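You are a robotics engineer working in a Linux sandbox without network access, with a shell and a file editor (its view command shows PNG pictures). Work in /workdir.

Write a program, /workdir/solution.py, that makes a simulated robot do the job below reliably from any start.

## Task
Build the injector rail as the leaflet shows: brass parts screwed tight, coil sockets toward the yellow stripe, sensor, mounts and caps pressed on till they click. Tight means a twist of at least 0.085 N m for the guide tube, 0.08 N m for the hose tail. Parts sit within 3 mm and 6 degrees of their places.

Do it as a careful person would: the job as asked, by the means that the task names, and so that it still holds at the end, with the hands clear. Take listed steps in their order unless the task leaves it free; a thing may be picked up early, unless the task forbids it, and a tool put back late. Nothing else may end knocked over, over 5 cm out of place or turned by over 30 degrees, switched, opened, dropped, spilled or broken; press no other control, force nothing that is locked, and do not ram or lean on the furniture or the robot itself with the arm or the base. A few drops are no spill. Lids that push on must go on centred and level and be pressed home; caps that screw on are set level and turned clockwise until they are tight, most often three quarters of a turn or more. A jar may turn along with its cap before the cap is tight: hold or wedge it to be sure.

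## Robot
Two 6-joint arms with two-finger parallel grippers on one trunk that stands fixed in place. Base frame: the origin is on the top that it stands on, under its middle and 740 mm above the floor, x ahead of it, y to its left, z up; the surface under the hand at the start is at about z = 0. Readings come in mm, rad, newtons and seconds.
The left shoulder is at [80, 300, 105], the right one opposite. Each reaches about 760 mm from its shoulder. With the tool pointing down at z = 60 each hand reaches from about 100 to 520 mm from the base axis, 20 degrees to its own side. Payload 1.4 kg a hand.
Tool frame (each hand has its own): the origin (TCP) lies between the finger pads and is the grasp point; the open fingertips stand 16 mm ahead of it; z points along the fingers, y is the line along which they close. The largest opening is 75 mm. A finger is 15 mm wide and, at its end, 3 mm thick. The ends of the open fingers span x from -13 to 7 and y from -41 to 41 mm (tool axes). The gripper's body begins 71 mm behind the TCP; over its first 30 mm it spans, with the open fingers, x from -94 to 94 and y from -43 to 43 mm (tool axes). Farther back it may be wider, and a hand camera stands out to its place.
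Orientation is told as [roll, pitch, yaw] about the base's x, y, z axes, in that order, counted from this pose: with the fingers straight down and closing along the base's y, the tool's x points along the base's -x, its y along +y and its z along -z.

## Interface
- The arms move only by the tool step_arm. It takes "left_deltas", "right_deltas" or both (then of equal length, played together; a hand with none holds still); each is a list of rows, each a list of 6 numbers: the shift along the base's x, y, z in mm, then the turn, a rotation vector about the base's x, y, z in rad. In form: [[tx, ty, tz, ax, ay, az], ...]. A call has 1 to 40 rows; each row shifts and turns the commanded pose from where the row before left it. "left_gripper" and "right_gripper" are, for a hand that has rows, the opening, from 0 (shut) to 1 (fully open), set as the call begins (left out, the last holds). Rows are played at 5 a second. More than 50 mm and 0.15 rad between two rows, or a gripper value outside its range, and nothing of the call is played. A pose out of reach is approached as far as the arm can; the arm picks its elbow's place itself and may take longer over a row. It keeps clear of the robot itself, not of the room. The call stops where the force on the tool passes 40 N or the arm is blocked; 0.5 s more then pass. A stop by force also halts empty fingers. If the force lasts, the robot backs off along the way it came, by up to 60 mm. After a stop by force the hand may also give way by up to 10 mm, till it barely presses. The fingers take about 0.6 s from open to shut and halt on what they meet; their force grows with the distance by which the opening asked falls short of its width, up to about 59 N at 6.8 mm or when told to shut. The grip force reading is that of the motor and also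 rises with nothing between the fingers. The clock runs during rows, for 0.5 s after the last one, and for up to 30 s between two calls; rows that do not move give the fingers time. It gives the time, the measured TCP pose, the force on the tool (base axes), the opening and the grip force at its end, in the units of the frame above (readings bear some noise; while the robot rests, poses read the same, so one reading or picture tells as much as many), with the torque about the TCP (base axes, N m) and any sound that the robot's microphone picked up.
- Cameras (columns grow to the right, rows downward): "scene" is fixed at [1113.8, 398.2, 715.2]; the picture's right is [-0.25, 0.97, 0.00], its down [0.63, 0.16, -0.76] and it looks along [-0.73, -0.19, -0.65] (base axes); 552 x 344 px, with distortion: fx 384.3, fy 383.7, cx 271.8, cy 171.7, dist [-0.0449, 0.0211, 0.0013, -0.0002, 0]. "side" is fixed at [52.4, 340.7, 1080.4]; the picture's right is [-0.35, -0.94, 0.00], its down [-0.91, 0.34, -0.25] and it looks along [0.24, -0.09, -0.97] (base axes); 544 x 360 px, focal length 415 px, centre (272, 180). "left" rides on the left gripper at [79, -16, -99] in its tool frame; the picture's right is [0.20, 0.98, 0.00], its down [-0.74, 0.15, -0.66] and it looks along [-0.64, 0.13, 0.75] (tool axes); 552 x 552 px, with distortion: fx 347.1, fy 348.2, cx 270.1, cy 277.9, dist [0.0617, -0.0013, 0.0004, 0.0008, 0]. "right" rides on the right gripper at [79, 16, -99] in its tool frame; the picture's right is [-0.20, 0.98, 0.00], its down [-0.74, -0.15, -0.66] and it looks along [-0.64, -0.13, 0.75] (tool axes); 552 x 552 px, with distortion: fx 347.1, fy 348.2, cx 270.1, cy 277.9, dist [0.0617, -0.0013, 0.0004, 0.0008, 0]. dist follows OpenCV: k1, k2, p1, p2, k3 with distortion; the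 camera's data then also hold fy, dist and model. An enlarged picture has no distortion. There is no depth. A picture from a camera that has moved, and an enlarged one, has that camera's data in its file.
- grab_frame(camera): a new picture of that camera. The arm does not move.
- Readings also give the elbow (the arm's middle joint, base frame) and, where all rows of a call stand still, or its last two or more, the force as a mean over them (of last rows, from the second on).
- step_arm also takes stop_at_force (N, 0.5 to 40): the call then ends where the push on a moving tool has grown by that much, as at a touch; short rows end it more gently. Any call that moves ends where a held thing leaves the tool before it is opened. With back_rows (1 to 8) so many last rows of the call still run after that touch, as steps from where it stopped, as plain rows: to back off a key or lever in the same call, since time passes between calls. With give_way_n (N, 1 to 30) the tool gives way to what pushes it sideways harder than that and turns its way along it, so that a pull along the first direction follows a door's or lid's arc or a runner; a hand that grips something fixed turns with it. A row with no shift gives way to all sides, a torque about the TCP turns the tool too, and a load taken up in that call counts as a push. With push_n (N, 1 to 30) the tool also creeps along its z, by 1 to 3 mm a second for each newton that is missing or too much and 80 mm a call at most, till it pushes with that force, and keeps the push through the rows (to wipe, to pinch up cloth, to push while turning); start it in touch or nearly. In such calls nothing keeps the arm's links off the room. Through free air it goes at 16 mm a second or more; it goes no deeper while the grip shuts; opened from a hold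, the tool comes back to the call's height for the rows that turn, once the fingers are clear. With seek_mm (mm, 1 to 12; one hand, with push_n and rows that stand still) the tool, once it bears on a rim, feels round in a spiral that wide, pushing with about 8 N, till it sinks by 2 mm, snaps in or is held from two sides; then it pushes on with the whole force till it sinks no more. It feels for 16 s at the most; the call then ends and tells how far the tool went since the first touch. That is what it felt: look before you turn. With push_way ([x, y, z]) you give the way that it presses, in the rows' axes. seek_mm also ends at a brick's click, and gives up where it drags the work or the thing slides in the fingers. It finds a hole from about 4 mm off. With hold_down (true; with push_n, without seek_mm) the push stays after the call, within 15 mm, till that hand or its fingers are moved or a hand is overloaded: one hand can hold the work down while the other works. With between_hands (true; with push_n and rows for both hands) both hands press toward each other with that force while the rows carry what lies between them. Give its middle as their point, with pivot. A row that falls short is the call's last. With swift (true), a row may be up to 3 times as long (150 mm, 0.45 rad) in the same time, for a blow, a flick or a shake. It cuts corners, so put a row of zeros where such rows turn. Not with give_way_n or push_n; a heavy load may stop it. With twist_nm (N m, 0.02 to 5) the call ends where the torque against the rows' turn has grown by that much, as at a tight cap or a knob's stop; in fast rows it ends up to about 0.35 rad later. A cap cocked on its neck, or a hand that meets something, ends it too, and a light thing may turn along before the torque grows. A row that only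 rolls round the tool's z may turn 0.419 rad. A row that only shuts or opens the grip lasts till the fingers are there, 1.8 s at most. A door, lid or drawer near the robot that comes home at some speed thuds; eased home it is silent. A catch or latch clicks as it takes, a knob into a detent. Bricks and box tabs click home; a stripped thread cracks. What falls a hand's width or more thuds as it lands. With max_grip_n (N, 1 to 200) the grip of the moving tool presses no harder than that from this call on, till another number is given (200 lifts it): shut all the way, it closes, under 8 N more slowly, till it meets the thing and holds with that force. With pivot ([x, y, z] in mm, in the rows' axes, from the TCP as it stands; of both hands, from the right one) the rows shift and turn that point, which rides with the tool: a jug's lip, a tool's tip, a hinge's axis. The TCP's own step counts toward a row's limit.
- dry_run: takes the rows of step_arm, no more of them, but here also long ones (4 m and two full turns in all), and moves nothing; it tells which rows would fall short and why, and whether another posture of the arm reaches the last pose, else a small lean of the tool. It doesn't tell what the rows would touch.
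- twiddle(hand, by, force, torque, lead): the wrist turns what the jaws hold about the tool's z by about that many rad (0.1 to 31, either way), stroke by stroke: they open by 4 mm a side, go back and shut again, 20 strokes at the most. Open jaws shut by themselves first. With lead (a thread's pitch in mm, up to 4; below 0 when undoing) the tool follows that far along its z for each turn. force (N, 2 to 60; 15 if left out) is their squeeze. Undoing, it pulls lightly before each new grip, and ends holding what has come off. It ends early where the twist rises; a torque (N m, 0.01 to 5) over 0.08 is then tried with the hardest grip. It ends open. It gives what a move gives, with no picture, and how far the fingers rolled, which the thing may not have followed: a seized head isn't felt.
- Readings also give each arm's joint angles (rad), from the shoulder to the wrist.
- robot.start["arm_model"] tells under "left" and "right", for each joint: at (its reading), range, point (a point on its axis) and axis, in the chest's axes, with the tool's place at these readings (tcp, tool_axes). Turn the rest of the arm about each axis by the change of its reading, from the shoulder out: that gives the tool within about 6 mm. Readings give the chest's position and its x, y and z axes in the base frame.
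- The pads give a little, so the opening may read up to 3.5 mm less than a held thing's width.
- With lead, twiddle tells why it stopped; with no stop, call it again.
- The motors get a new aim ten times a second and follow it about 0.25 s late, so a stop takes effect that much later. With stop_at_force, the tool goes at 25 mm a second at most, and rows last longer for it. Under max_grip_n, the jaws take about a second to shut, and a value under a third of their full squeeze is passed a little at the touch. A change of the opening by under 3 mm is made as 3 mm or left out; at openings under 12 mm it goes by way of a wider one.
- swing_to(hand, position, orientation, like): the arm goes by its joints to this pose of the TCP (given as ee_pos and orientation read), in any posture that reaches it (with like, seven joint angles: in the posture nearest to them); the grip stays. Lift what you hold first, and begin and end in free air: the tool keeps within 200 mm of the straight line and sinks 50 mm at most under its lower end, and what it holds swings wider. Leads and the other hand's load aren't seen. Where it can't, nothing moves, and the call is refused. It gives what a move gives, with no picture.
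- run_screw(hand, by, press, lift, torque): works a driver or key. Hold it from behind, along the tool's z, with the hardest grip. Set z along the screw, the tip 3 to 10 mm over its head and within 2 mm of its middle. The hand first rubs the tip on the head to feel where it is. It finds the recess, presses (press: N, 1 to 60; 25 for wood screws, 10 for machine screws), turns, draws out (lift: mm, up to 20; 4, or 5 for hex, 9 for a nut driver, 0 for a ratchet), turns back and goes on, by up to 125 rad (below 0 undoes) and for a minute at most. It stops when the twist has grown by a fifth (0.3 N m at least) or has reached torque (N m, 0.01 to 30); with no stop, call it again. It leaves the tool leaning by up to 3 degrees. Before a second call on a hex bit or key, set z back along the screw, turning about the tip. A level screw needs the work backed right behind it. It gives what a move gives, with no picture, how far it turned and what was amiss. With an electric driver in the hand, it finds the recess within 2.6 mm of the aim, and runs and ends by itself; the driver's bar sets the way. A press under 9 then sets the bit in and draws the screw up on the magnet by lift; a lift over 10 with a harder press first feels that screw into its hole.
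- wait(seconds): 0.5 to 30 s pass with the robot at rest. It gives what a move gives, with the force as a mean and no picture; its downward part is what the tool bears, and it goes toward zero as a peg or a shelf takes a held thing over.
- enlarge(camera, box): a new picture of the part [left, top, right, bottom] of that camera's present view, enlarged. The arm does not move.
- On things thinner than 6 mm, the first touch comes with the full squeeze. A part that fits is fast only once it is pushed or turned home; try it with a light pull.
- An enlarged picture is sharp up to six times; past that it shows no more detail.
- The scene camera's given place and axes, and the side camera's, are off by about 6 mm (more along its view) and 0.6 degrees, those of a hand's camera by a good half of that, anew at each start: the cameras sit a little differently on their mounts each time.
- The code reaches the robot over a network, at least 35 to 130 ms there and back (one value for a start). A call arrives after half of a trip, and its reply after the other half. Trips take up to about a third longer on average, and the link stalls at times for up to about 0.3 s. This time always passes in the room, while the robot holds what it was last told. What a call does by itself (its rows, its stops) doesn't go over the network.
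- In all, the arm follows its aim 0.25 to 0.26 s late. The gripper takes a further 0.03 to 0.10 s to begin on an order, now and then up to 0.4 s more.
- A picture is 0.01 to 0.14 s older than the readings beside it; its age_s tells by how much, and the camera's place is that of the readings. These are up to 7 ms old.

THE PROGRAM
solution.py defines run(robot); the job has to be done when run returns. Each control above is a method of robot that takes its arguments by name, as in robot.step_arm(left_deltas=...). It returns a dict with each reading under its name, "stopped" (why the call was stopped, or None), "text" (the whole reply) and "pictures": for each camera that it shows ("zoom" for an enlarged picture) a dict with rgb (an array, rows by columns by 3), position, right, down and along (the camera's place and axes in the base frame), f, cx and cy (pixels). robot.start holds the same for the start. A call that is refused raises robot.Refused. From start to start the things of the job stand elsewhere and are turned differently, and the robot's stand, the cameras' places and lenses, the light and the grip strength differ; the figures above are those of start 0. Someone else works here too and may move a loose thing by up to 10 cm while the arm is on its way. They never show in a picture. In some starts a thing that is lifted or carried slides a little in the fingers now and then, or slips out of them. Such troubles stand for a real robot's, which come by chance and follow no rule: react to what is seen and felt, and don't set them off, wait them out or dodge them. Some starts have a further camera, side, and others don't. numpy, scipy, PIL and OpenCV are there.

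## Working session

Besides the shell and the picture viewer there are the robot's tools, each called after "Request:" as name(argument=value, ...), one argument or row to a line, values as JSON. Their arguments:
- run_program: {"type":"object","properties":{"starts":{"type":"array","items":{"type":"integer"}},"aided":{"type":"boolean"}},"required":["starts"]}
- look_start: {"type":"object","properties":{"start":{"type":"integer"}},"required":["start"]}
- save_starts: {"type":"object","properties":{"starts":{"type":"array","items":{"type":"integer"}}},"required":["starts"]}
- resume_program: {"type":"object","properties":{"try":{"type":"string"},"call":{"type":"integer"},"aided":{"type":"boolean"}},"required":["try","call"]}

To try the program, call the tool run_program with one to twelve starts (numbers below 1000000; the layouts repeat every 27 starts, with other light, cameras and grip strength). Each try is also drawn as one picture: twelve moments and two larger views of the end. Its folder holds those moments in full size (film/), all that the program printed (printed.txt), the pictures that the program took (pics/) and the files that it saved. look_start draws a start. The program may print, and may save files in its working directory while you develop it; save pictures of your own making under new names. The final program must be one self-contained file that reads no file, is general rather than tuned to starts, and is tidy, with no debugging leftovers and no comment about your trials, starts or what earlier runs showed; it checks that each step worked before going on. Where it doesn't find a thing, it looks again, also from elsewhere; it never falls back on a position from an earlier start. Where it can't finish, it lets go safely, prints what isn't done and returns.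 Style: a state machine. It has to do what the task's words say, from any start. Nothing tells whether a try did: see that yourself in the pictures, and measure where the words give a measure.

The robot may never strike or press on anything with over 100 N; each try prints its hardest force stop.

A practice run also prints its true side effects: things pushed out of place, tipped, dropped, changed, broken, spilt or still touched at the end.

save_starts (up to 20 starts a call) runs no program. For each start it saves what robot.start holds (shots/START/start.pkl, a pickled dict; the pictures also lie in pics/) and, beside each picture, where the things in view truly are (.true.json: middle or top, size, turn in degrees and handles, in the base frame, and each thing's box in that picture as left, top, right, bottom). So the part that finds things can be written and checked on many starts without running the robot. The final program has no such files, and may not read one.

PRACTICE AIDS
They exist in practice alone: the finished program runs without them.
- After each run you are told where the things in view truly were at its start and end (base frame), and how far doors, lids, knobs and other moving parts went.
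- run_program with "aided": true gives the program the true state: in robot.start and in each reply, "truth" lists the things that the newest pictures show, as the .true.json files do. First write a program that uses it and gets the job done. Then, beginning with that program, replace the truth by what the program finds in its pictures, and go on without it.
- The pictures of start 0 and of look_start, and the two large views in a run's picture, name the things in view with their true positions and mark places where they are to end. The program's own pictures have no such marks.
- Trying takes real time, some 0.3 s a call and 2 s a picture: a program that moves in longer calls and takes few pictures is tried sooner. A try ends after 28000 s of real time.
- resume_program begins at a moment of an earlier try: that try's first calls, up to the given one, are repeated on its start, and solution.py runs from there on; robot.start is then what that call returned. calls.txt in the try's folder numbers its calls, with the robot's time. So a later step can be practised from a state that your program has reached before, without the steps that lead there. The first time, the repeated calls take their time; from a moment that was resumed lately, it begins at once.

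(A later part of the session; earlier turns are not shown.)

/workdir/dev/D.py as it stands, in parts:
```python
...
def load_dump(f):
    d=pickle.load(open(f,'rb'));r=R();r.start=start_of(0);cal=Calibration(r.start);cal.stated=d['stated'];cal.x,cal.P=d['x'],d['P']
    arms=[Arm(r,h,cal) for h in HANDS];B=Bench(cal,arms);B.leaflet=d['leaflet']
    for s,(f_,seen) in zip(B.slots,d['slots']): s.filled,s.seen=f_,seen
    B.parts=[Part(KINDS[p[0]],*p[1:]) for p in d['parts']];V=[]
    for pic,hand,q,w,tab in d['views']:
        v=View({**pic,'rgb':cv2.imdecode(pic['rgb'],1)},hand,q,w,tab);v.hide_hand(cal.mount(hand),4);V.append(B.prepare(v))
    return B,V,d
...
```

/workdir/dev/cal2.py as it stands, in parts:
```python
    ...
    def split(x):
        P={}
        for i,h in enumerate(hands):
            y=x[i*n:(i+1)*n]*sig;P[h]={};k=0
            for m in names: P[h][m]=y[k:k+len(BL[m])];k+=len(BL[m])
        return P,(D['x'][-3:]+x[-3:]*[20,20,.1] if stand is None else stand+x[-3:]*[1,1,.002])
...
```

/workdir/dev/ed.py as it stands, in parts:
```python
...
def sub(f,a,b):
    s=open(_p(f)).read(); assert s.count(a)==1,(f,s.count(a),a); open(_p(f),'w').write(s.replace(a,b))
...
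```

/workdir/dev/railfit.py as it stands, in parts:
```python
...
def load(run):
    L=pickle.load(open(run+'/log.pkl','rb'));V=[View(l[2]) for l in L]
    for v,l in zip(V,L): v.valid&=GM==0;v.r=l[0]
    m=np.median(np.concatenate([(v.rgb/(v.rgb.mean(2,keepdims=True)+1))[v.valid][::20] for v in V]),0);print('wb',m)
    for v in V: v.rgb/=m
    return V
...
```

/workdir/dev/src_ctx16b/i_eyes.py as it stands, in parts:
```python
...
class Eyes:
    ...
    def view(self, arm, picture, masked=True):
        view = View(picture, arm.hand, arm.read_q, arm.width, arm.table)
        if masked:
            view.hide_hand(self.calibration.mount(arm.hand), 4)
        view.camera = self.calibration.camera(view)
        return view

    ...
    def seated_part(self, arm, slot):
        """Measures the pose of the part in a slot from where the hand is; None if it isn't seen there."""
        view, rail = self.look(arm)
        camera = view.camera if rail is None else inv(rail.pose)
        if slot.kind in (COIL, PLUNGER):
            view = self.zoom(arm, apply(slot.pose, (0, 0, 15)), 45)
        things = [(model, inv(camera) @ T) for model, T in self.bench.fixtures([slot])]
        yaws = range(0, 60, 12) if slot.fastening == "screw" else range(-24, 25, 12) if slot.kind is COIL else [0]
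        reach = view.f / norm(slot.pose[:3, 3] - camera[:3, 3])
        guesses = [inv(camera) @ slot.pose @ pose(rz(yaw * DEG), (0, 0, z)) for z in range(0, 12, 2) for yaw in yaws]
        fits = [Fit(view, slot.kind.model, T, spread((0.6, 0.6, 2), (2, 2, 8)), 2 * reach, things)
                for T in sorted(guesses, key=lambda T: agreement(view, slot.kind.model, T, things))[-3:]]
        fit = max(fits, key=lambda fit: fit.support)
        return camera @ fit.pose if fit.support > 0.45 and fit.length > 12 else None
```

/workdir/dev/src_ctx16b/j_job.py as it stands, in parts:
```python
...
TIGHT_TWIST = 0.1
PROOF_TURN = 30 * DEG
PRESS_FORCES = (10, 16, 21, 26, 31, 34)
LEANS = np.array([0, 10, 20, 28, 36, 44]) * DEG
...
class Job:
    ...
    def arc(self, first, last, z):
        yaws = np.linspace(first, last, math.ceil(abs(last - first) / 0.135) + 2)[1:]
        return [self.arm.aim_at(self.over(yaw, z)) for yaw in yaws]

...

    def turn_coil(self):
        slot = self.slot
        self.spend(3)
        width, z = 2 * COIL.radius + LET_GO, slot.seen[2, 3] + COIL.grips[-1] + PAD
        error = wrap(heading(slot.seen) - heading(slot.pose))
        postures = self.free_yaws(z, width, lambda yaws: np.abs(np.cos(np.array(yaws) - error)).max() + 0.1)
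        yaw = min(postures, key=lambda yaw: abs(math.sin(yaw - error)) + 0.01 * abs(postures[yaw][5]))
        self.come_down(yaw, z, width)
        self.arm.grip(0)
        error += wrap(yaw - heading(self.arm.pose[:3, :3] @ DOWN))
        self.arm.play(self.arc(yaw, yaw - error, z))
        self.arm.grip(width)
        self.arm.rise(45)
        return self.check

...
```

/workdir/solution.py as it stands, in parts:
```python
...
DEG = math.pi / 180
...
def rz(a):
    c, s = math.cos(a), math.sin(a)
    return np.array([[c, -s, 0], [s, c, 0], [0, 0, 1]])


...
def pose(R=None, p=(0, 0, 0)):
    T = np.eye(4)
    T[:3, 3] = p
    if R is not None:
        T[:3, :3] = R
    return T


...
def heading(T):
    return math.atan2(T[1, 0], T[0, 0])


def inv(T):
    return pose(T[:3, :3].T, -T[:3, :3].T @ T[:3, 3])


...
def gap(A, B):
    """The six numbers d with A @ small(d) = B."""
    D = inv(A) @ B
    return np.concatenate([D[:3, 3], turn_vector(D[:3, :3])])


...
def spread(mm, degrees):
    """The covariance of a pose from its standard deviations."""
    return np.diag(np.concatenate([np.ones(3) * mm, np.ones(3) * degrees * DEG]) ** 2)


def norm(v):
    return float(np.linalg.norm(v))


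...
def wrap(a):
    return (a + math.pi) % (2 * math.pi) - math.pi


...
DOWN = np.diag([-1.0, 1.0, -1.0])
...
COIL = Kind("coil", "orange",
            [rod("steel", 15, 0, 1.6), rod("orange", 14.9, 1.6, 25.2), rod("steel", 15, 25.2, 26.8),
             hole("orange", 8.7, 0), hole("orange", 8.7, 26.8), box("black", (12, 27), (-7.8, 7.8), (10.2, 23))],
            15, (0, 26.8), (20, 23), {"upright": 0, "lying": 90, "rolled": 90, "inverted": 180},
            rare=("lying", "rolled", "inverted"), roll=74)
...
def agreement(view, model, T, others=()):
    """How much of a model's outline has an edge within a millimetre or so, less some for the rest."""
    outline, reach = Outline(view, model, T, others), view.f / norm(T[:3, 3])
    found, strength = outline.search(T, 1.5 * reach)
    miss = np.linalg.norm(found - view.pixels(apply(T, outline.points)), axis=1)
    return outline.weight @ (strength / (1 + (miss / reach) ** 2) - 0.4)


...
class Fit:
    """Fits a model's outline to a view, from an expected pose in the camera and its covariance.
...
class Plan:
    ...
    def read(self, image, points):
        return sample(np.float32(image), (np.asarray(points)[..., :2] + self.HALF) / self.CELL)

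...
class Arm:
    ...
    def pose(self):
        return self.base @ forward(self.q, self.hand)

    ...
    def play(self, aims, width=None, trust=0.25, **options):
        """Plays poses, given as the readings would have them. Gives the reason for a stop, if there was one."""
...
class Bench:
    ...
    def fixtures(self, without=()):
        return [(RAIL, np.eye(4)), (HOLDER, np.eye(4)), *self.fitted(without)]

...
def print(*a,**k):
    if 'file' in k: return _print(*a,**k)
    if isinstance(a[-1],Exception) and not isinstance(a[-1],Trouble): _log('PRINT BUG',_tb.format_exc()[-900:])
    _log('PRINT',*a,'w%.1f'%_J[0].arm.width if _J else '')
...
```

```bash
cd /workdir && cp -r src dev/src_ctx17a && python - <<'E'
exec(open('dev/ed.py').read())
sub('i_eyes.py','range(-24, 25, 12) if slot.kind is COIL','range(0, 360, 12) if slot.kind is COIL')
sub('j_job.py','''    def turn_coil(self):
        slot = self.slot
''','''    def turn_coil(self):
        """A socket that points far off goes round by the side on which no coil stands yet."""
        slot = self.slot
''')
sub('j_job.py','error = wrap(heading(slot.seen) - heading(slot.pose))\n','error = wrap(heading(slot.seen) - heading(slot.pose) + math.pi / 2) - math.pi / 2\n')
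sub('j_job.py','''        error += wrap(yaw - heading(self.arm.pose[:3, :3] @ DOWN))
        self.arm.play(self.arc(yaw, yaw - error, z))
''','''        turn = np.clip(error, -COIL_STROKE, COIL_STROKE) + wrap(yaw - heading(self.arm.pose[:3, :3] @ DOWN))
        self.arm.play(self.arc(yaw, yaw - turn, z))
''')
sub('j_job.py','PROOF_TURN = 30 * DEG\n','PROOF_TURN = COIL_STROKE = 30 * DEG\n')
E
grep -n "SEAT_YS\s*[,=]\|END_Y\s*[,=]" src/*.py | head -3
cat > dev/rev2.py <<'E'
exec(open('/workdir/dev/D.py').read())
cv2.setNumThreads(1)
t0=time.time();n=0;out=[]
for f in sorted(g for r in sys.argv[1:] for g in glob.glob('/workdir/runs/%s*/d_*_seated.pkl'%r)):
    if int(f.split('/')[-1][2:6])<1100: continue
    d=pickle.load(open(f,'rb'))
    if not 12<=d['extra'][0]<16 or d['extra'][1] is None: continue
    B,V,d=load_dump(f);v=view=V[-1];slot=B.slots[d['extra'][0]]
    things=[(m,inv(v.camera)@T) for m,T in B.fixtures([slot])]
    fit=max((Fit(v,COIL.model,inv(v.camera)@d['extra'][1],spread(k,2),k*1.5*v.f/150,things) for k in (1,3)),key=lambda f:f.support)
    camera=d['extra'][1]@inv(fit.pose);things=[(m,inv(camera)@T) for m,T in B.fixtures([slot])]
    t1=time.time()
    reach = view.f / norm(slot.pose[:3, 3] - camera[:3, 3])
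    guesses = [inv(camera) @ slot.pose @ pose(rz(yaw * DEG), (0, 0, z)) for z in range(0, 12, 2) for yaw in range(0,360,12)]
    fits = [Fit(view, slot.kind.model, T, spread((0.6, 0.6, 2), (2, 2, 8)), 2 * reach, things) for T in sorted(guesses, key=lambda T: agreement(view, slot.kind.model, T, things))[-3:]]
    fit = max(fits, key=lambda fit: fit.support)
    a,b=(heading(inv(slot.pose)@T)/DEG for T in (d['extra'][1],camera@fit.pose));n+=1
    if abs(a-b)>2.5: print(f[14:33],'%.1f -> %.1f sup %.2f gap %.0f  %.1fs'%(a,b,fit.support,gap(slot.pose,camera@fit.pose)[5]/DEG,time.time()-t1),flush=True)
    if time.time()-t0>110: break
print(n,time.time()-t0)
E
cat src/*.py > solution.py; head -c 600 dev/D.py; (timeout 200 python dev/mock2.py 7 2>&1 | tail -8 > /tmp/r1.txt &  python dev/rev2.py 050_start159 050_start16 > /tmp/r2.txt; wait); cat /tmp/r1.txt /tmp/r2.txt
```

```text
src/b_models.py:67:SEAT_X, SEAT_YS, END_Y, PEG_X = 10.5, (-63.0, -21.0, 21.0, 63.0), 104.0, -30.0
src/b_models.py:74:    + [box("steel", (-42.1, -9.2), (y - 12.5, y + 12.5), (12, 24.6)) for y in (-END_Y, END_Y)]
src/b_models.py:77:    + [rod("steel", 3, 24.6, 33.5, PEG_X, y, sides=12) for y in (-END_Y, END_Y)]
exec(open('/workdir/dev/L.py').read())
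class R: pass
def load_dump(f):
    d=pickle.load(open(f,'rb'));r=R();r.start=start_of(0);cal=Calibration(r.start);cal.stated=d['stated'];cal.x,cal.P=d['x'],d['P']
    arms=[Arm(r,h,cal) for h in HANDS];B=Bench(cal,arms);B.leaflet=d['leaflet']
    for s,(f_,seen) in zip(B.slots,d['slots']): s.filled,s.seen=f_,seen
    B.parts=[Part(KINDS[p[0]],*p[1:]) for p in d['parts']];V=[]
    for pic,hand,q,w,tab in d['views']:
        v=View({**pic,'rgb':cv2.imdecode(pic['rgb'],1)},hand,q,w,tab);v.hide_hand(cal.mount(hand),4);V.append(B.prepare(v))
    return B,V,d
   nudge sensor lying [-248. -170.    9.] r [291, 309] leaf [-489.  -79.] base [73.  9.] gap 8 ('right', array([ 7., 39.,  0.])) 34s
   nudge sensor lying [-248. -170.    9.] r [291, 309] leaf [-489.  -79.] base [73.  9.] gap 8 ('right', array([ 7., 39.,  0.])) 34s
7 L7 rakes 1 #################### robot 1397s calls 682 picks 33 cpu 97s right
050_start159/d_1473 -0.5 -> -157.5 sup 0.66 gap -158  1.4s
050_start159/d_1626 3.3 -> -133.6 sup 0.83 gap -134  1.6s
050_start159/d_1638 -3.0 -> 175.3 sup 0.85 gap 175  1.6s
050_start159/d_1648 25.6 -> 177.4 sup 0.83 gap 177  1.6s
050_start159/d_1658 26.9 -> 157.7 sup 0.82 gap 158  1.7s
050_start159/d_1672 24.8 -> 157.9 sup 0.84 gap 158  1.6s
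050_start159/d_1685 25.4 -> 158.1 sup 0.84 gap 158  1.6s
050_start159/d_1700 2.5 -> 148.4 sup 0.85 gap 148  1.7s
050_start159/d_1709 2.6 -> 158.2 sup 0.80 gap 158  1.7s
050_start159/d_1719 2.3 -> 161.2 sup 0.82 gap 161  1.6s
65 110.31972408294678
```

```bash
cd /workdir && cat src/*.py > solution.py && cp solution.py dev/sol_D.py && cp -r src dev/src_ctx17b && python -m pyflakes solution.py 2>&1 | head; python -c "import solution; print('ok')"; grep -n "open(\|pickle\|truth\|imwrite\|imread" solution.py; grep -n "print(" solution.py; head -30 solution.py; awk 'length>122' solution.py | wc -l
```

```text
python3.13: No module named pyflakes
ok
2229:                print("Trouble:", trouble)
2407:            print("The rail was not found.")
2774:                print("Not done: the %s at %+d mm along the rail" % (slot.kind.name, slot.pose[1, 3]))
"""Builds the injector rail.

The hand cameras find the rail and calibrate the arms against it; all poses are then kept in the rail's frame, in mm.
Each part is found, regrasped until it points the right way, set in its place, fastened and checked in a new picture.
"""
import itertools
import math

import cv2
import numpy as np
from scipy.spatial import ConvexHull

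DEG = math.pi / 180
UP = np.array([0.0, 0.0, 1.0])
HANDS = ("left", "right")


# ------------------------------------------------------------------ geometry

def rx(a):
    c, s = math.cos(a), math.sin(a)
    return np.array([[1, 0, 0], [0, c, -s], [0, s, c]])


def ry(a):
    c, s = math.cos(a), math.sin(a)
    return np.array([[c, 0, s], [0, 1, 0], [-s, 0, c]])


def rz(a):
1
```

Request:
run_program(
  starts=[172,173,174,175,176,177,178,179,180,181,182,183],
)

```text
start 172: the program ran to its end; ended at 1891 s after 1163 calls; force stops 0; side effects: none; picture: runs/051_start172/film.png
truly, at the start (base frame, mm): plunger middle [205.0, 233.0, 13.0], turned 69.0 degrees; injector coil middle [323.0, 530.0, 14.0], turned -49.0 degrees; plunger middle [260.0, 448.0, 13.0], turned 29.0 degrees; injector coil middle [506.0, 679.0, 14.0], turned -18.0 degrees; plunger middle [543.0, 95.0, 13.0], turned -31.0 degrees; injector coil middle [473.0, 334.0, 14.0], turned -82.0 degrees; plunger middle [214.0, 339.0, 13.0], turned 63.0 degrees; injector coil middle [431.0, 558.0, 14.0], turned 101.0 degrees; guide tube middle [406.0, 654.0, 10.0], turned 115.0 degrees; coil cap middle [452.0, -31.0, 8.0], turned 135.0 degrees; guide tube middle [98.0, 507.0, 10.0], turned -108.0 degrees; coil cap middle [440.0, 421.0, 8.0], turned 176.0 degrees; guide tube middle [214.0, 579.0, 10.0], turned -149.0 degrees; coil cap middle [502.0, 180.0, 8.0], turned -23.0 degrees; guide tube middle [161.0, 414.0, 10.0], turned 80.0 degrees; coil cap middle [444.0, 55.0, 8.0], turned 137.0 degrees
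truly, at the end (base frame, mm): injector coil middle [314.0, 303.0, 64.0], turned -93.0 degrees; injector coil middle [319.0, 387.0, 64.0], turned -94.0 degrees; injector coil middle [322.0, 429.0, 64.0], turned -94.0 degrees; injector coil middle [317.0, 345.0, 64.0], turned -92.0 degrees; guide tube middle [325.0, 387.0, 62.0], turned -124.0 degrees; coil cap middle [327.0, 429.0, 86.0], turned -172.0 degrees; guide tube middle [322.0, 345.0, 62.0], turned 117.0 degrees; coil cap middle [320.0, 303.0, 86.0], turned 69.0 degrees; guide tube middle [320.0, 303.0, 62.0], turned -1.0 degrees; coil cap middle [322.0, 345.0, 86.0], turned -59.0 degrees; guide tube middle [327.0, 429.0, 62.0], turned 176.0 degrees; coil cap middle [325.0, 387.0, 86.0], turned 74.0 degrees; hose tail middle [330.0, 470.0, 58.0], turned 39.0 degrees; temperature sensor middle [317.0, 262.0, 59.0], turned -124.0 degrees; rubber mount middle [277.0, 265.0, 39.0], turned 91.0 degrees; rubber mount middle [290.0, 472.0, 39.0], turned 105.0 degrees
Trouble: the arm was stopped: stopped in row 5 (left hand): the held thing left the tool; the commanded pose is now the measured one

start 173: the program ran to its end; ended at 1801 s after 1072 calls; force stops 0; side effects: none; picture: runs/051_start173/film.png
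truly, at the start (base frame, mm): plunger middle [527.0, -144.0, 13.0], turned 135.0 degrees; injector coil middle [521.0, 365.0, 14.0], turned -131.0 degrees; plunger middle [208.0, 171.0, 13.0], turned -29.0 degrees; injector coil middle [374.0, 592.0, 14.0], turned 105.0 degrees; plunger middle [423.0, 196.0, 13.0], turned 125.0 degrees; injector coil middle [498.0, 272.0, 14.0], turned -68.0 degrees; plunger middle [417.0, 102.0, 13.0], turned 56.0 degrees; injector coil middle [427.0, 330.0, 14.0], turned -157.0 degrees; guide tube middle [234.0, 478.0, 10.0], turned 99.0 degrees; coil cap middle [448.0, 151.0, 8.0], turned -158.0 degrees; guide tube middle [643.0, 592.0, 10.0], turned -178.0 degrees; coil cap middle [422.0, -79.0, 8.0], turned -76.0 degrees; guide tube middle [436.0, 455.0, 10.0], turned 83.0 degrees; coil cap middle [516.0, 219.0, 8.0], turned 161.0 degrees; guide tube middle [192.0, 275.0, 10.0], turned 30.0 degrees; coil cap middle [115.0, 184.0, 8.0], turned 155.0 degrees
truly, at the end (base frame, mm): injector coil middle [337.0, 314.0, 64.0], turned -92.0 degrees; plunger middle [342.0, 272.0, 51.0], turned -33.0 degrees; injector coil middle [338.0, 357.0, 64.0], turned -94.0 degrees; plunger middle [340.0, 230.0, 51.0], turned 111.0 degrees; injector coil middle [336.0, 273.0, 64.0], turned -92.0 degrees; plunger middle [343.0, 314.0, 51.0], turned 56.0 degrees; injector coil middle [335.0, 231.0, 64.0], turned -91.0 degrees; guide tube middle [342.0, 272.0, 62.0], turned -173.0 degrees; coil cap middle [341.0, 230.0, 86.0], turned 173.0 degrees; guide tube middle [344.0, 356.0, 62.0], turned 109.0 degrees; coil cap middle [344.0, 356.0, 86.0], turned -15.0 degrees; guide tube middle [341.0, 230.0, 62.0], turned 88.0 degrees; coil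 cap middle [342.0, 272.0, 86.0], turned 63.0 degrees; guide tube middle [343.0, 314.0, 62.0], turned -122.0 degrees; coil cap middle [343.0, 314.0, 86.0], turned 166.0 degrees; hose tail middle [345.0, 397.0, 58.0], turned 119.0 degrees

start 174: the program ran to its end; ended at 1716 s after 1089 calls; force stops 0; side effects: none; picture: runs/051_start174/film.png
truly, at the start (base frame, mm): plunger middle [419.0, 107.0, 13.0], turned 45.0 degrees; injector coil middle [355.0, 704.0, 14.0], turned -8.0 degrees; injector coil middle [493.0, 470.0, 14.0], turned 130.0 degrees; plunger middle [237.0, 114.0, 13.0], turned -67.0 degrees; injector coil middle [451.0, 367.0, 14.0], turned 169.0 degrees; plunger middle [499.0, 248.0, 13.0], turned 48.0 degrees; injector coil middle [258.0, 704.0, 14.0], turned -32.0 degrees; guide tube middle [485.0, 738.0, 10.0], turned -163.0 degrees; coil cap middle [354.0, 104.0, 8.0], turned -101.0 degrees; guide tube middle [265.0, 388.0, 10.0], turned -111.0 degrees; coil cap middle [216.0, 257.0, 8.0], turned -38.0 degrees; guide tube middle [222.0, 336.0, 10.0], turned 12.0 degrees; coil cap middle [454.0, 256.0, 8.0], turned 57.0 degrees; guide tube middle [506.0, 633.0, 10.0], turned -66.0 degrees; coil cap middle [361.0, -32.0, 8.0], turned 18.0 degrees; hose tail middle [430.0, 6.0, 10.0], turned -53.0 degrees
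truly, at the end (base frame, mm): injector coil middle [344.0, 439.0, 64.0], turned -91.0 degrees; injector coil middle [342.0, 356.0, 64.0], turned -93.0 degrees; injector coil middle [341.0, 314.0, 64.0], turned -91.0 degrees; injector coil middle [342.0, 397.0, 64.0], turned -91.0 degrees; guide tube middle [349.0, 439.0, 62.0], turned 171.0 degrees; coil cap middle [348.0, 397.0, 86.0], turned -89.0 degrees; guide tube middle [347.0, 313.0, 62.0], turned 99.0 degrees; coil cap middle [348.0, 355.0, 86.0], turned -42.0 degrees; guide tube middle [348.0, 355.0, 62.0], turned -131.0 degrees; coil cap middle [347.0, 313.0, 86.0], turned -14.0 degrees; guide tube middle [348.0, 397.0, 62.0], turned 59.0 degrees; coil cap middle [349.0, 439.0, 86.0], turned 117.0 degrees; hose tail middle [350.0, 480.0, 58.0], turned -121.0 degrees; temperature sensor middle [346.0, 272.0, 59.0], turned -122.0 degrees; rubber mount middle [306.0, 273.0, 39.0], turned 162.0 degrees; rubber mount middle [310.0, 481.0, 39.0], turned 109.0 degrees

start 175: the program ran to its end; ended at 1932 s after 1137 calls; force stops 0; side effects: none; picture: runs/051_start175/film.png
truly, at the start (base frame, mm): plunger middle [418.0, 449.0, 13.0], turned -104.0 degrees; injector coil middle [277.0, 640.0, 14.0], turned 170.0 degrees; plunger middle [251.0, 347.0, 13.0], turned -55.0 degrees; injector coil middle [480.0, 572.0, 14.0], turned -140.0 degrees; plunger middle [406.0, 239.0, 13.0], turned 109.0 degrees; injector coil middle [113.0, 508.0, 14.0], turned -99.0 degrees; plunger middle [418.0, 348.0, 13.0], turned -16.0 degrees; injector coil middle [529.0, 489.0, 14.0], turned -53.0 degrees; guide tube middle [126.0, 587.0, 10.0], turned 114.0 degrees; coil cap middle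 [453.0, 471.0, 8.0], turned 104.0 degrees; guide tube middle [571.0, 800.0, 10.0], turned 32.0 degrees; coil cap middle [202.0, 56.0, 8.0], turned 41.0 degrees; guide tube middle [394.0, 704.0, 10.0], turned -119.0 degrees; coil cap middle [542.0, 431.0, 8.0], turned 77.0 degrees; guide tube middle [221.0, 724.0, 10.0], turned 163.0 degrees; coil cap middle [469.0, 126.0, 8.0], turned -180.0 degrees
truly, at the end (base frame, mm): plunger middle [341.0, 493.0, 51.0], turned -138.0 degrees; injector coil middle [337.0, 450.0, 64.0], turned -86.0 degrees; plunger middle [348.0, 367.0, 51.0], turned -44.0 degrees; injector coil middle [342.0, 366.0, 64.0], turned -85.0 degrees; plunger middle [346.0, 409.0, 51.0], turned 128.0 degrees; injector coil middle [335.0, 492.0, 64.0], turned -87.0 degrees; plunger middle [343.0, 451.0, 51.0], turned 5.0 degrees; injector coil middle [340.0, 408.0, 64.0], turned -87.0 degrees; guide tube middle [348.0, 366.0, 62.0], turned -127.0 degrees; coil cap middle [348.0, 366.0, 86.0], turned 13.0 degrees; guide tube middle [341.0, 492.0, 62.0], turned -127.0 degrees; coil cap middle [341.0, 492.0, 86.0], turned 73.0 degrees; guide tube middle [346.0, 408.0, 62.0], turned 98.0 degrees; coil cap middle [346.0, 408.0, 86.0], turned 100.0 degrees; guide tube middle [343.0, 450.0, 62.0], turned 89.0 degrees; coil cap middle [343.0, 450.0, 86.0], turned 132.0 degrees

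start 176: the program ran to its end; ended at 1796 s after 1126 calls; force stops 0; side effects: none; picture: runs/051_start176/film.png
truly, at the start (base frame, mm): plunger middle [488.0, 69.0, 13.0], turned 120.0 degrees; injector coil middle [167.0, 358.0, 14.0], turned -150.0 degrees; plunger middle [417.0, 9.0, 13.0], turned -115.0 degrees; injector coil middle [504.0, 552.0, 14.0], turned 123.0 degrees; plunger middle [329.0, 127.0, 13.0], turned -104.0 degrees; injector coil middle [408.0, 392.0, 14.0], turned -21.0 degrees; plunger middle [214.0, 237.0, 13.0], turned -72.0 degrees; injector coil middle [423.0, 483.0, 14.0], turned 121.0 degrees; guide tube middle [144.0, 434.0, 10.0], turned -116.0 degrees; coil cap middle [186.0, 130.0, 8.0], turned 179.0 degrees; guide tube middle [313.0, 581.0, 10.0], turned -152.0 degrees; coil cap middle [141.0, 59.0, 8.0], turned -21.0 degrees; guide tube middle [432.0, 248.0, 10.0], turned 7.0 degrees; coil cap middle [296.0, -108.0, 8.0], turned -91.0 degrees; guide tube middle [482.0, 687.0, 10.0], turned -59.0 degrees; coil cap middle [373.0, -71.0, 8.0], turned -129.0 degrees
truly, at the end (base frame, mm): injector coil middle [325.0, 383.0, 64.0], turned -93.0 degrees; injector coil middle [319.0, 299.0, 64.0], turned -93.0 degrees; injector coil middle [316.0, 257.0, 64.0], turned -94.0 degrees; injector coil middle [322.0, 341.0, 64.0], turned -95.0 degrees; guide tube middle [325.0, 298.0, 62.0], turned 96.0 degrees; coil cap middle [322.0, 257.0, 86.0], turned 176.0 degrees; guide tube middle [328.0, 340.0, 62.0], turned 108.0 degrees; coil cap middle [325.0, 298.0, 86.0], turned 82.0 degrees; guide tube middle [322.0, 257.0, 62.0], turned -114.0 degrees; coil cap middle [331.0, 382.0, 86.0],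 turned -114.0 degrees; guide tube middle [331.0, 382.0, 62.0], turned 102.0 degrees; coil cap middle [328.0, 340.0, 86.0], turned 51.0 degrees; hose tail middle [333.0, 423.0, 58.0], turned 66.0 degrees; temperature sensor middle [320.0, 216.0, 59.0], turned -91.0 degrees; rubber mount middle [280.0, 218.0, 39.0], turned 66.0 degrees; rubber mount middle [294.0, 426.0, 39.0], turned 93.0 degrees

start 177: the program ran to its end; ended at 1821 s after 1112 calls; force stops 0; side effects: none; picture: runs/051_start177/film.png
truly, at the start (base frame, mm): plunger middle [476.0, 73.0, 13.0], turned -132.0 degrees; injector coil middle [312.0, 631.0, 14.0], turned 167.0 degrees; plunger middle [454.0, 261.0, 13.0], turned 5.0 degrees; injector coil middle [276.0, 520.0, 14.0], turned -142.0 degrees; plunger middle [206.0, 88.0, 13.0], turned 90.0 degrees; injector coil middle [465.0, 511.0, 14.0], turned -51.0 degrees; plunger middle [469.0, 291.0, 13.0], turned 22.0 degrees; injector coil middle [469.0, 383.0, 14.0], turned 35.0 degrees; coil cap middle [239.0, 391.0, 8.0], turned 117.0 degrees; guide tube middle [436.0, 588.0, 10.0], turned 33.0 degrees; coil cap middle [501.0, 172.0, 8.0], turned 93.0 degrees; guide tube middle [211.0, 680.0, 10.0], turned -75.0 degrees; coil cap middle [222.0, -73.0, 8.0], turned 176.0 degrees; guide tube middle [211.0, 506.0, 10.0], turned 107.0 degrees; coil cap middle [372.0, 36.0, 8.0], turned -117.0 degrees; hose tail middle [189.0, 13.0, 10.0], turned 118.0 degrees
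truly, at the end (base frame, mm): injector coil middle [361.0, 404.0, 64.0], turned -89.0 degrees; injector coil middle [360.0, 320.0, 64.0], turned -91.0 degrees; injector coil middle [360.0, 362.0, 64.0], turned -91.0 degrees; injector coil middle [359.0, 278.0, 64.0], turned -90.0 degrees; guide tube middle [366.0, 362.0, 62.0], turned 130.0 degrees; coil cap middle [365.0, 278.0, 86.0], turned 117.0 degrees; guide tube middle [365.0, 320.0, 62.0], turned 130.0 degrees; coil cap middle [365.0, 320.0, 86.0], turned -3.0 degrees; guide tube middle [366.0, 404.0, 62.0], turned 90.0 degrees; coil cap middle [366.0, 404.0, 86.0], turned -133.0 degrees; guide tube middle [365.0, 278.0, 62.0], turned -140.0 degrees; coil cap middle [366.0, 362.0, 86.0], turned -136.0 degrees; hose tail middle [367.0, 445.0, 58.0], turned -151.0 degrees; temperature sensor middle [364.0, 237.0, 59.0], turned -99.0 degrees; rubber mount middle [327.0, 446.0, 39.0], turned -107.0 degrees; rubber mount middle [324.0, 238.0, 39.0], turned 84.0 degrees
Trouble: the arm was stopped: stopped in row 1 (left hand): the held thing left the tool; the commanded pose is now the measured one
Trouble: the arm was stopped: stopped in row 5 (left hand): the held thing left the tool; the commanded pose is now the measured one

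start 178: the program ran to its end; ended at 1977 s after 1238 calls; force stops 0; side effects: none; picture: runs/051_start178/film.png
truly, at the start (base frame, mm): plunger middle [505.0, 8.0, 13.0], turned 29.0 degrees; injector coil middle [396.0, 580.0, 14.0], turned 106.0 degrees; plunger middle [458.0, 107.0, 13.0], turned -15.0 degrees; injector coil middle [186.0, 410.0, 14.0], turned 116.0 degrees; plunger middle [525.0, 128.0, 13.0], turned 18.0 degrees; injector coil middle [516.0, 259.0, 14.0], turned 8.0 degrees; plunger middle [431.0, 175.0, 13.0], turned 56.0 degrees; injector coil middle [247.0, 470.0, 14.0], turned 32.0 degrees; guide tube middle [405.0, 526.0, 10.0], turned -160.0 degrees; coil cap middle [243.0, 286.0, 8.0], turned -4.0 degrees; guide tube middle [628.0, 569.0, 10.0], turned 36.0 degrees; coil cap middle [205.0, 180.0, 8.0], turned 6.0 degrees; guide tube middle [175.0, 253.0, 10.0], turned 124.0 degrees; coil cap middle [250.0, 93.0, 8.0], turned 140.0 degrees; guide tube middle [267.0, 557.0, 10.0], turned -125.0 degrees; coil cap middle [391.0, -38.0, 8.0], turned -94.0 degrees
truly, at the end (base frame, mm): injector coil middle [336.0, 312.0, 64.0], turned -86.0 degrees; injector coil middle [343.0, 228.0, 64.0], turned -86.0 degrees; injector coil middle [346.0, 186.0, 64.0], turned -85.0 degrees; injector coil middle [340.0, 270.0, 64.0], turned -86.0 degrees; guide tube middle [349.0, 229.0, 62.0], turned 95.0 degrees; coil cap middle [352.0, 187.0, 86.0], turned -85.0 degrees; guide tube middle [342.0, 312.0, 62.0], turned -175.0 degrees; coil cap middle [349.0, 229.0, 86.0], turned -4.0 degrees; guide tube middle [352.0, 187.0, 62.0], turned 75.0 degrees; coil cap middle [346.0, 270.0, 86.0], turned 130.0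 degrees; guide tube middle [346.0, 270.0, 62.0], turned 94.0 degrees; coil cap middle [342.0, 312.0, 86.0], turned 66.0 degrees; hose tail middle [339.0, 353.0, 58.0], turned -66.0 degrees; temperature sensor middle [356.0, 146.0, 59.0], turned -143.0 degrees; rubber mount middle [316.0, 143.0, 39.0], turned 168.0 degrees; rubber mount middle [299.0, 350.0, 39.0], turned 77.0 degrees
Trouble: the mount is not in its place
Trouble: the arm was stopped: stopped in row 12 (left hand): the held thing left the tool; the commanded pose is now the measured one

start 179: the program ran to its end; ended at 2393 s after 1460 calls; force stops 0; side effects: none; picture: runs/051_start179/film.png
truly, at the start (base frame, mm): plunger middle [469.0, -1.0, 13.0], turned 143.0 degrees; injector coil middle [441.0, 332.0, 14.0], turned 109.0 degrees; plunger middle [380.0, -131.0, 13.0], turned -32.0 degrees; injector coil middle [402.0, 137.0, 14.0], turned 60.0 degrees; plunger middle [162.0, 85.0, 13.0], turned -97.0 degrees; injector coil middle [289.0, 535.0, 14.0], turned -84.0 degrees; plunger middle [131.0, -100.0, 13.0], turned 151.0 degrees; injector coil middle [161.0, 365.0, 14.0], turned 136.0 degrees; guide tube middle [378.0, 269.0, 10.0], turned 125.0 degrees; coil cap middle [171.0, -254.0, 8.0], turned 114.0 degrees; guide tube middle [191.0, 205.0, 10.0], turned -136.0 degrees; coil cap middle [264.0, -249.0, 8.0], turned -126.0 degrees; guide tube middle [447.0, 455.0, 10.0], turned 118.0 degrees; coil cap middle [425.0, -179.0, 8.0], turned -85.0 degrees; guide tube middle [366.0, 403.0, 10.0], turned -5.0 degrees; coil cap middle [68.0, -139.0, 8.0], turned -112.0 degrees
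truly, at the end (base frame, mm): plunger middle [276.0, 127.0, 51.0], turned 134.0 degrees; injector coil middle [271.0, 128.0, 64.0], turned -91.0 degrees; plunger middle [277.0, 212.0, 51.0], turned 24.0 degrees; injector coil middle [270.0, 85.0, 64.0], turned -92.0 degrees; plunger middle [276.0, 85.0, 51.0], turned -142.0 degrees; injector coil middle [271.0, 169.0, 64.0], turned -91.0 degrees; plunger middle [277.0, 170.0, 51.0], turned 100.0 degrees; injector coil middle [271.0, 212.0, 64.0], turned -91.0 degrees; guide tube middle [276.0, 127.0, 62.0], turned 20.0 degrees; coil cap middle [276.0, 127.0, 86.0], turned 67.0 degrees; guide tube middle [276.0, 85.0, 62.0], turned 99.0 degrees; coil cap middle [277.0, 169.0, 86.0], turned -60.0 degrees; guide tube middle [277.0, 211.0, 62.0], turned 100.0 degrees; coil cap middle [277.0, 211.0, 86.0], turned -13.0 degrees; guide tube middle [277.0, 169.0, 62.0], turned -151.0 degrees; coil cap middle [276.0, 85.0, 86.0], turned -48.0 degrees
Trouble: something is in the way under the hand

start 180: the program ran to its end; ended at 1767 s after 1101 calls; force stops 0; side effects: none; picture: runs/051_start180/film.png
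truly, at the start (base frame, mm): plunger middle [501.0, 288.0, 13.0], turned 162.0 degrees; injector coil middle [208.0, 466.0, 14.0], turned -174.0 degrees; injector coil middle [478.0, 438.0, 14.0], turned -27.0 degrees; plunger middle [265.0, 42.0, 13.0], turned -133.0 degrees; injector coil middle [430.0, 240.0, 14.0], turned -93.0 degrees; plunger middle [177.0, 5.0, 13.0], turned -79.0 degrees; injector coil middle [497.0, 577.0, 14.0], turned -20.0 degrees; guide tube middle [328.0, 554.0, 10.0], turned -117.0 degrees; coil cap middle [539.0, 22.0, 8.0], turned -164.0 degrees; guide tube middle [314.0, 674.0, 10.0], turned -47.0 degrees; coil cap middle [424.0, -40.0, 8.0], turned 29.0 degrees; guide tube middle [422.0, 629.0, 10.0], turned 171.0 degrees; coil cap middle [368.0, 69.0, 8.0], turned 159.0 degrees; guide tube middle [393.0, 391.0, 10.0], turned -34.0 degrees; coil cap middle [207.0, 296.0, 8.0], turned -120.0 degrees; hose tail middle [204.0, 122.0, 10.0], turned 46.0 degrees
truly, at the end (base frame, mm): injector coil middle [327.0, 283.0, 64.0], turned -84.0 degrees; injector coil middle [323.0, 325.0, 64.0], turned -84.0 degrees; injector coil middle [333.0, 242.0, 64.0], turned -83.0 degrees; injector coil middle [318.0, 367.0, 64.0], turned -84.0 degrees; guide tube middle [334.0, 284.0, 62.0], turned 57.0 degrees; coil cap middle [324.0, 368.0, 86.0], turned -163.0 degrees; guide tube middle [324.0, 368.0, 62.0], turned 87.0 degrees; coil cap middle [329.0, 326.0, 86.0], turned 100.0 degrees; guide tube middle [329.0, 326.0, 62.0], turned 67.0 degrees; coil cap middle [334.0, 284.0, 86.0], turned 153.0 degrees; guide tube middle [338.0, 242.0, 62.0], turned 107.0 degrees; coil cap middle [338.0, 242.0, 86.0], turned 173.0 degrees; hose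 tail middle [319.0, 408.0, 58.0], turned 117.0 degrees; temperature sensor middle [343.0, 202.0, 59.0], turned -144.0 degrees; rubber mount middle [303.0, 197.0, 39.0], turned 118.0 degrees; rubber mount middle [280.0, 404.0, 39.0], turned 116.0 degrees

start 181: the program ran to its end; ended at 3012 s after 1618 calls; force stops 0; side effects: none; picture: runs/051_start181/film.png
truly, at the start (base frame, mm): plunger middle [551.0, -35.0, 13.0], turned -9.0 degrees; injector coil middle [506.0, 405.0, 14.0], turned -151.0 degrees; injector coil middle [544.0, 301.0, 14.0], turned -15.0 degrees; plunger middle [181.0, 43.0, 13.0], turned -169.0 degrees; injector coil middle [240.0, 383.0, 14.0], turned -116.0 degrees; plunger middle [378.0, 164.0, 13.0], turned -175.0 degrees; injector coil middle [403.0, 673.0, 14.0], turned 51.0 degrees; guide tube middle [536.0, 727.0, 10.0], turned -146.0 degrees; coil cap middle [503.0, 64.0, 8.0], turned 161.0 degrees; guide tube middle [440.0, 558.0, 10.0], turned 156.0 degrees; coil cap middle [482.0, 123.0, 8.0], turned 14.0 degrees; guide tube middle [517.0, 560.0, 10.0], turned -22.0 degrees; coil cap middle [604.0, 27.0, 8.0], turned -125.0 degrees; guide tube middle [128.0, 644.0, 10.0], turned 5.0 degrees; coil cap middle [211.0, 240.0, 8.0], turned 21.0 degrees; hose tail middle [244.0, 130.0, 10.0], turned 122.0 degrees
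truly, at the end (base frame, mm): injector coil middle [506.0, 405.0, 14.0], turned -151.0 degrees; injector coil middle [544.0, 301.0, 14.0], turned -15.0 degrees; injector coil middle [240.0, 383.0, 14.0], turned -116.0 degrees; injector coil middle [403.0, 673.0, 14.0], turned 51.0 degrees; guide tube middle [379.0, 421.0, 62.0], turned 158.0 degrees; coil cap middle [503.0, 64.0, 8.0], turned 161.0 degrees; guide tube middle [377.0, 295.0, 62.0], turned 119.0 degrees; coil cap middle [482.0, 123.0, 8.0], turned 14.0 degrees; guide tube middle [378.0, 337.0, 62.0], turned 130.0 degrees; coil cap middle [604.0, 27.0, 8.0], turned -125.0 degrees; guide tube middle [378.0, 379.0, 62.0], turned -60.0 degrees; coil cap middle [211.0, 240.0, 8.0], turned 21.0 degrees; hose tail middle [244.0, 130.0, 10.0], turned 122.0 degrees; temperature sensor middle [477.0, -47.0, 9.0], turned 167.0 degrees; rubber mount middle [337.0, 254.0, 39.0], turned 90.0 degrees; rubber mount middle [455.0, 187.0, 10.0], turned 123.0 degrees
Trouble: the arm was stopped: stopped in row 6 (left hand): the held thing left the tool; the commanded pose is now the measured one
Trouble: too many attempts at the mount
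Not done: the mount at +104 mm along the rail
Not done: the sensor at -104 mm along the rail
Not done: the hose tail at +104 mm along the rail
Not done: the coil at -63 mm along the rail
Not done: the coil at -21 mm along the rail
Not done: the coil at +21 mm along the rail
Not done: the coil at +63 mm along the rail
Not done: the cap at -63 mm along the rail
Not done: the cap at -21 mm along the rail
Not done: the cap at +21 mm along the rail
Not done: the cap at +63 mm along the rail

start 182: the program ran to its end; ended at 1770 s after 1079 calls; force stops 0; side effects: none; picture: runs/051_start182/film.png
truly, at the start (base frame, mm): plunger middle [441.0, 437.0, 13.0], turned -67.0 degrees; injector coil middle [420.0, 356.0, 14.0], turned -95.0 degrees; plunger middle [218.0, 151.0, 13.0], turned 168.0 degrees; injector coil middle [432.0, 525.0, 14.0], turned 119.0 degrees; plunger middle [204.0, 338.0, 13.0], turned 85.0 degrees; injector coil middle [268.0, 820.0, 14.0], turned 142.0 degrees; plunger middle [495.0, 92.0, 13.0], turned 44.0 degrees; injector coil middle [425.0, 681.0, 14.0], turned -153.0 degrees; guide tube middle [355.0, 552.0, 10.0], turned -170.0 degrees; coil cap middle [476.0, 383.0, 8.0], turned 167.0 degrees; guide tube middle [287.0, 619.0, 10.0], turned 53.0 degrees; coil cap middle [504.0, 39.0, 8.0], turned 171.0 degrees; guide tube middle [258.0, 427.0, 10.0], turned 80.0 degrees; coil cap middle [442.0, 249.0, 8.0], turned -128.0 degrees; guide tube middle [213.0, 674.0, 10.0], turned -99.0 degrees; coil cap middle [129.0, 154.0, 8.0], turned 155.0 degrees
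truly, at the end (base frame, mm): plunger middle [338.0, 323.0, 51.0], turned -178.0 degrees; injector coil middle [332.0, 323.0, 64.0], turned -88.0 degrees; injector coil middle [329.0, 449.0, 64.0], turned -87.0 degrees; plunger middle [337.0, 365.0, 51.0], turned 47.0 degrees; injector coil middle [330.0, 407.0, 64.0], turned -88.0 degrees; plunger middle [336.0, 407.0, 51.0], turned -27.0 degrees; injector coil middle [331.0, 365.0, 64.0], turned -88.0 degrees; guide tube middle [337.0, 365.0, 62.0], turned -129.0 degrees; coil cap middle [338.0, 323.0, 86.0], turned 72.0 degrees; guide tube middle [336.0, 407.0, 62.0], turned 142.0 degrees; coil cap middle [335.0, 449.0, 86.0], turned -133.0 degrees; guide tube middle [338.0, 323.0, 62.0], turned -118.0 degrees; coil cap middle [337.0, 365.0, 86.0], turned -131.0 degrees; guide tube middle [335.0, 449.0, 62.0], turned 69.0 degrees; coil cap middle [336.0, 407.0, 86.0], turned 176.0 degrees; hose tail middle [333.0, 490.0, 58.0], turned -138.0 degrees

start 183: the program ran to its end; ended at 1914 s after 1179 calls; force stops 0; side effects: none; picture: runs/051_start183/film.png
truly, at the start (base frame, mm): plunger middle [432.0, 105.0, 13.0], turned 142.0 degrees; injector coil middle [429.0, 377.0, 14.0], turned -16.0 degrees; plunger middle [262.0, -101.0, 13.0], turned 1.0 degrees; injector coil middle [449.0, 293.0, 14.0], turned 137.0 degrees; plunger middle [477.0, 146.0, 13.0], turned 51.0 degrees; injector coil middle [149.0, 281.0, 14.0], turned 48.0 degrees; plunger middle [445.0, 165.0, 13.0], turned 11.0 degrees; injector coil middle [516.0, 495.0, 14.0], turned -45.0 degrees; guide tube middle [190.0, 219.0, 10.0], turned -10.0 degrees; coil cap middle [184.0, 105.0, 8.0], turned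 34.0 degrees; guide tube middle [376.0, 643.0, 10.0], turned -131.0 degrees; coil cap middle [382.0, 20.0, 8.0], turned 74.0 degrees; guide tube middle [185.0, 444.0, 10.0], turned 169.0 degrees; coil cap middle [135.0, 104.0, 8.0], turned -4.0 degrees; guide tube middle [386.0, 477.0, 10.0], turned -98.0 degrees; coil cap middle [260.0, -137.0, 8.0], turned 7.0 degrees
truly, at the end (base frame, mm): plunger middle [348.0, 215.0, 51.0], turned 81.0 degrees; injector coil middle [342.0, 214.0, 64.0], turned -86.0 degrees; plunger middle [341.0, 299.0, 51.0], turned -39.0 degrees; injector coil middle [345.0, 172.0, 64.0], turned -84.0 degrees; plunger middle [344.0, 257.0, 51.0], turned -37.0 degrees; injector coil middle [339.0, 257.0, 64.0], turned -85.0 degrees; plunger middle [352.0, 173.0, 51.0], turned -71.0 degrees; injector coil middle [336.0, 299.0, 64.0], turned -86.0 degrees; guide tube middle [351.0, 173.0, 62.0], turned 75.0 degrees; coil cap middle [351.0, 173.0, 86.0], turned 5.0 degrees; guide tube middle [341.0, 299.0, 62.0], turned 125.0 degrees; coil cap middle [348.0, 215.0, 86.0], turned 27.0 degrees; guide tube middle [344.0, 257.0, 62.0], turned -135.0 degrees; coil cap middle [344.0, 257.0, 86.0], turned 26.0 degrees; guide tube middle [348.0, 215.0, 62.0], turned 85.0 degrees; coil cap middle [341.0, 299.0, 86.0], turned 179.0 degrees
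Trouble: the arm was stopped: stopped in row 8 (left hand): the held thing left the tool; the commanded pose is now the measured one
Trouble: the arm was stopped: stopped in row 10 (left hand): the held thing left the tool; the commanded pose is now the measured one
```

```bash
cd /workdir && cmp solution.py dev/sol_D.py && ls runs/051_start181 runs/051_start181/film && ls runs/051_start181/pics | wc -l && ls runs/051_start181/pics | tail -5 && tail -3 runs/051_start181/calls.txt | cut -c1-300; grep -n "left the tool" runs/051_start181/calls.txt | cut -c1-200
```

```text
runs/051_start181:
calls.txt
film
film.png
pics
printed.txt
solution.py

runs/051_start181/film:
00_0s.png
01_51s.png
02_136s.png
03_222s.png
04_473s.png
05_734s.png
06_1019s.png
07_1256s.png
08_1720s.png
09_2121s.png
10_2749s.png
11_3012s.png
1218
994_left.png
996_left.json
996_left.png
998_left.json
998_left.png
1616 3006.6 s enlarge
1617 3008.1 s step_arm
1618 3012.4 s step_arm
```

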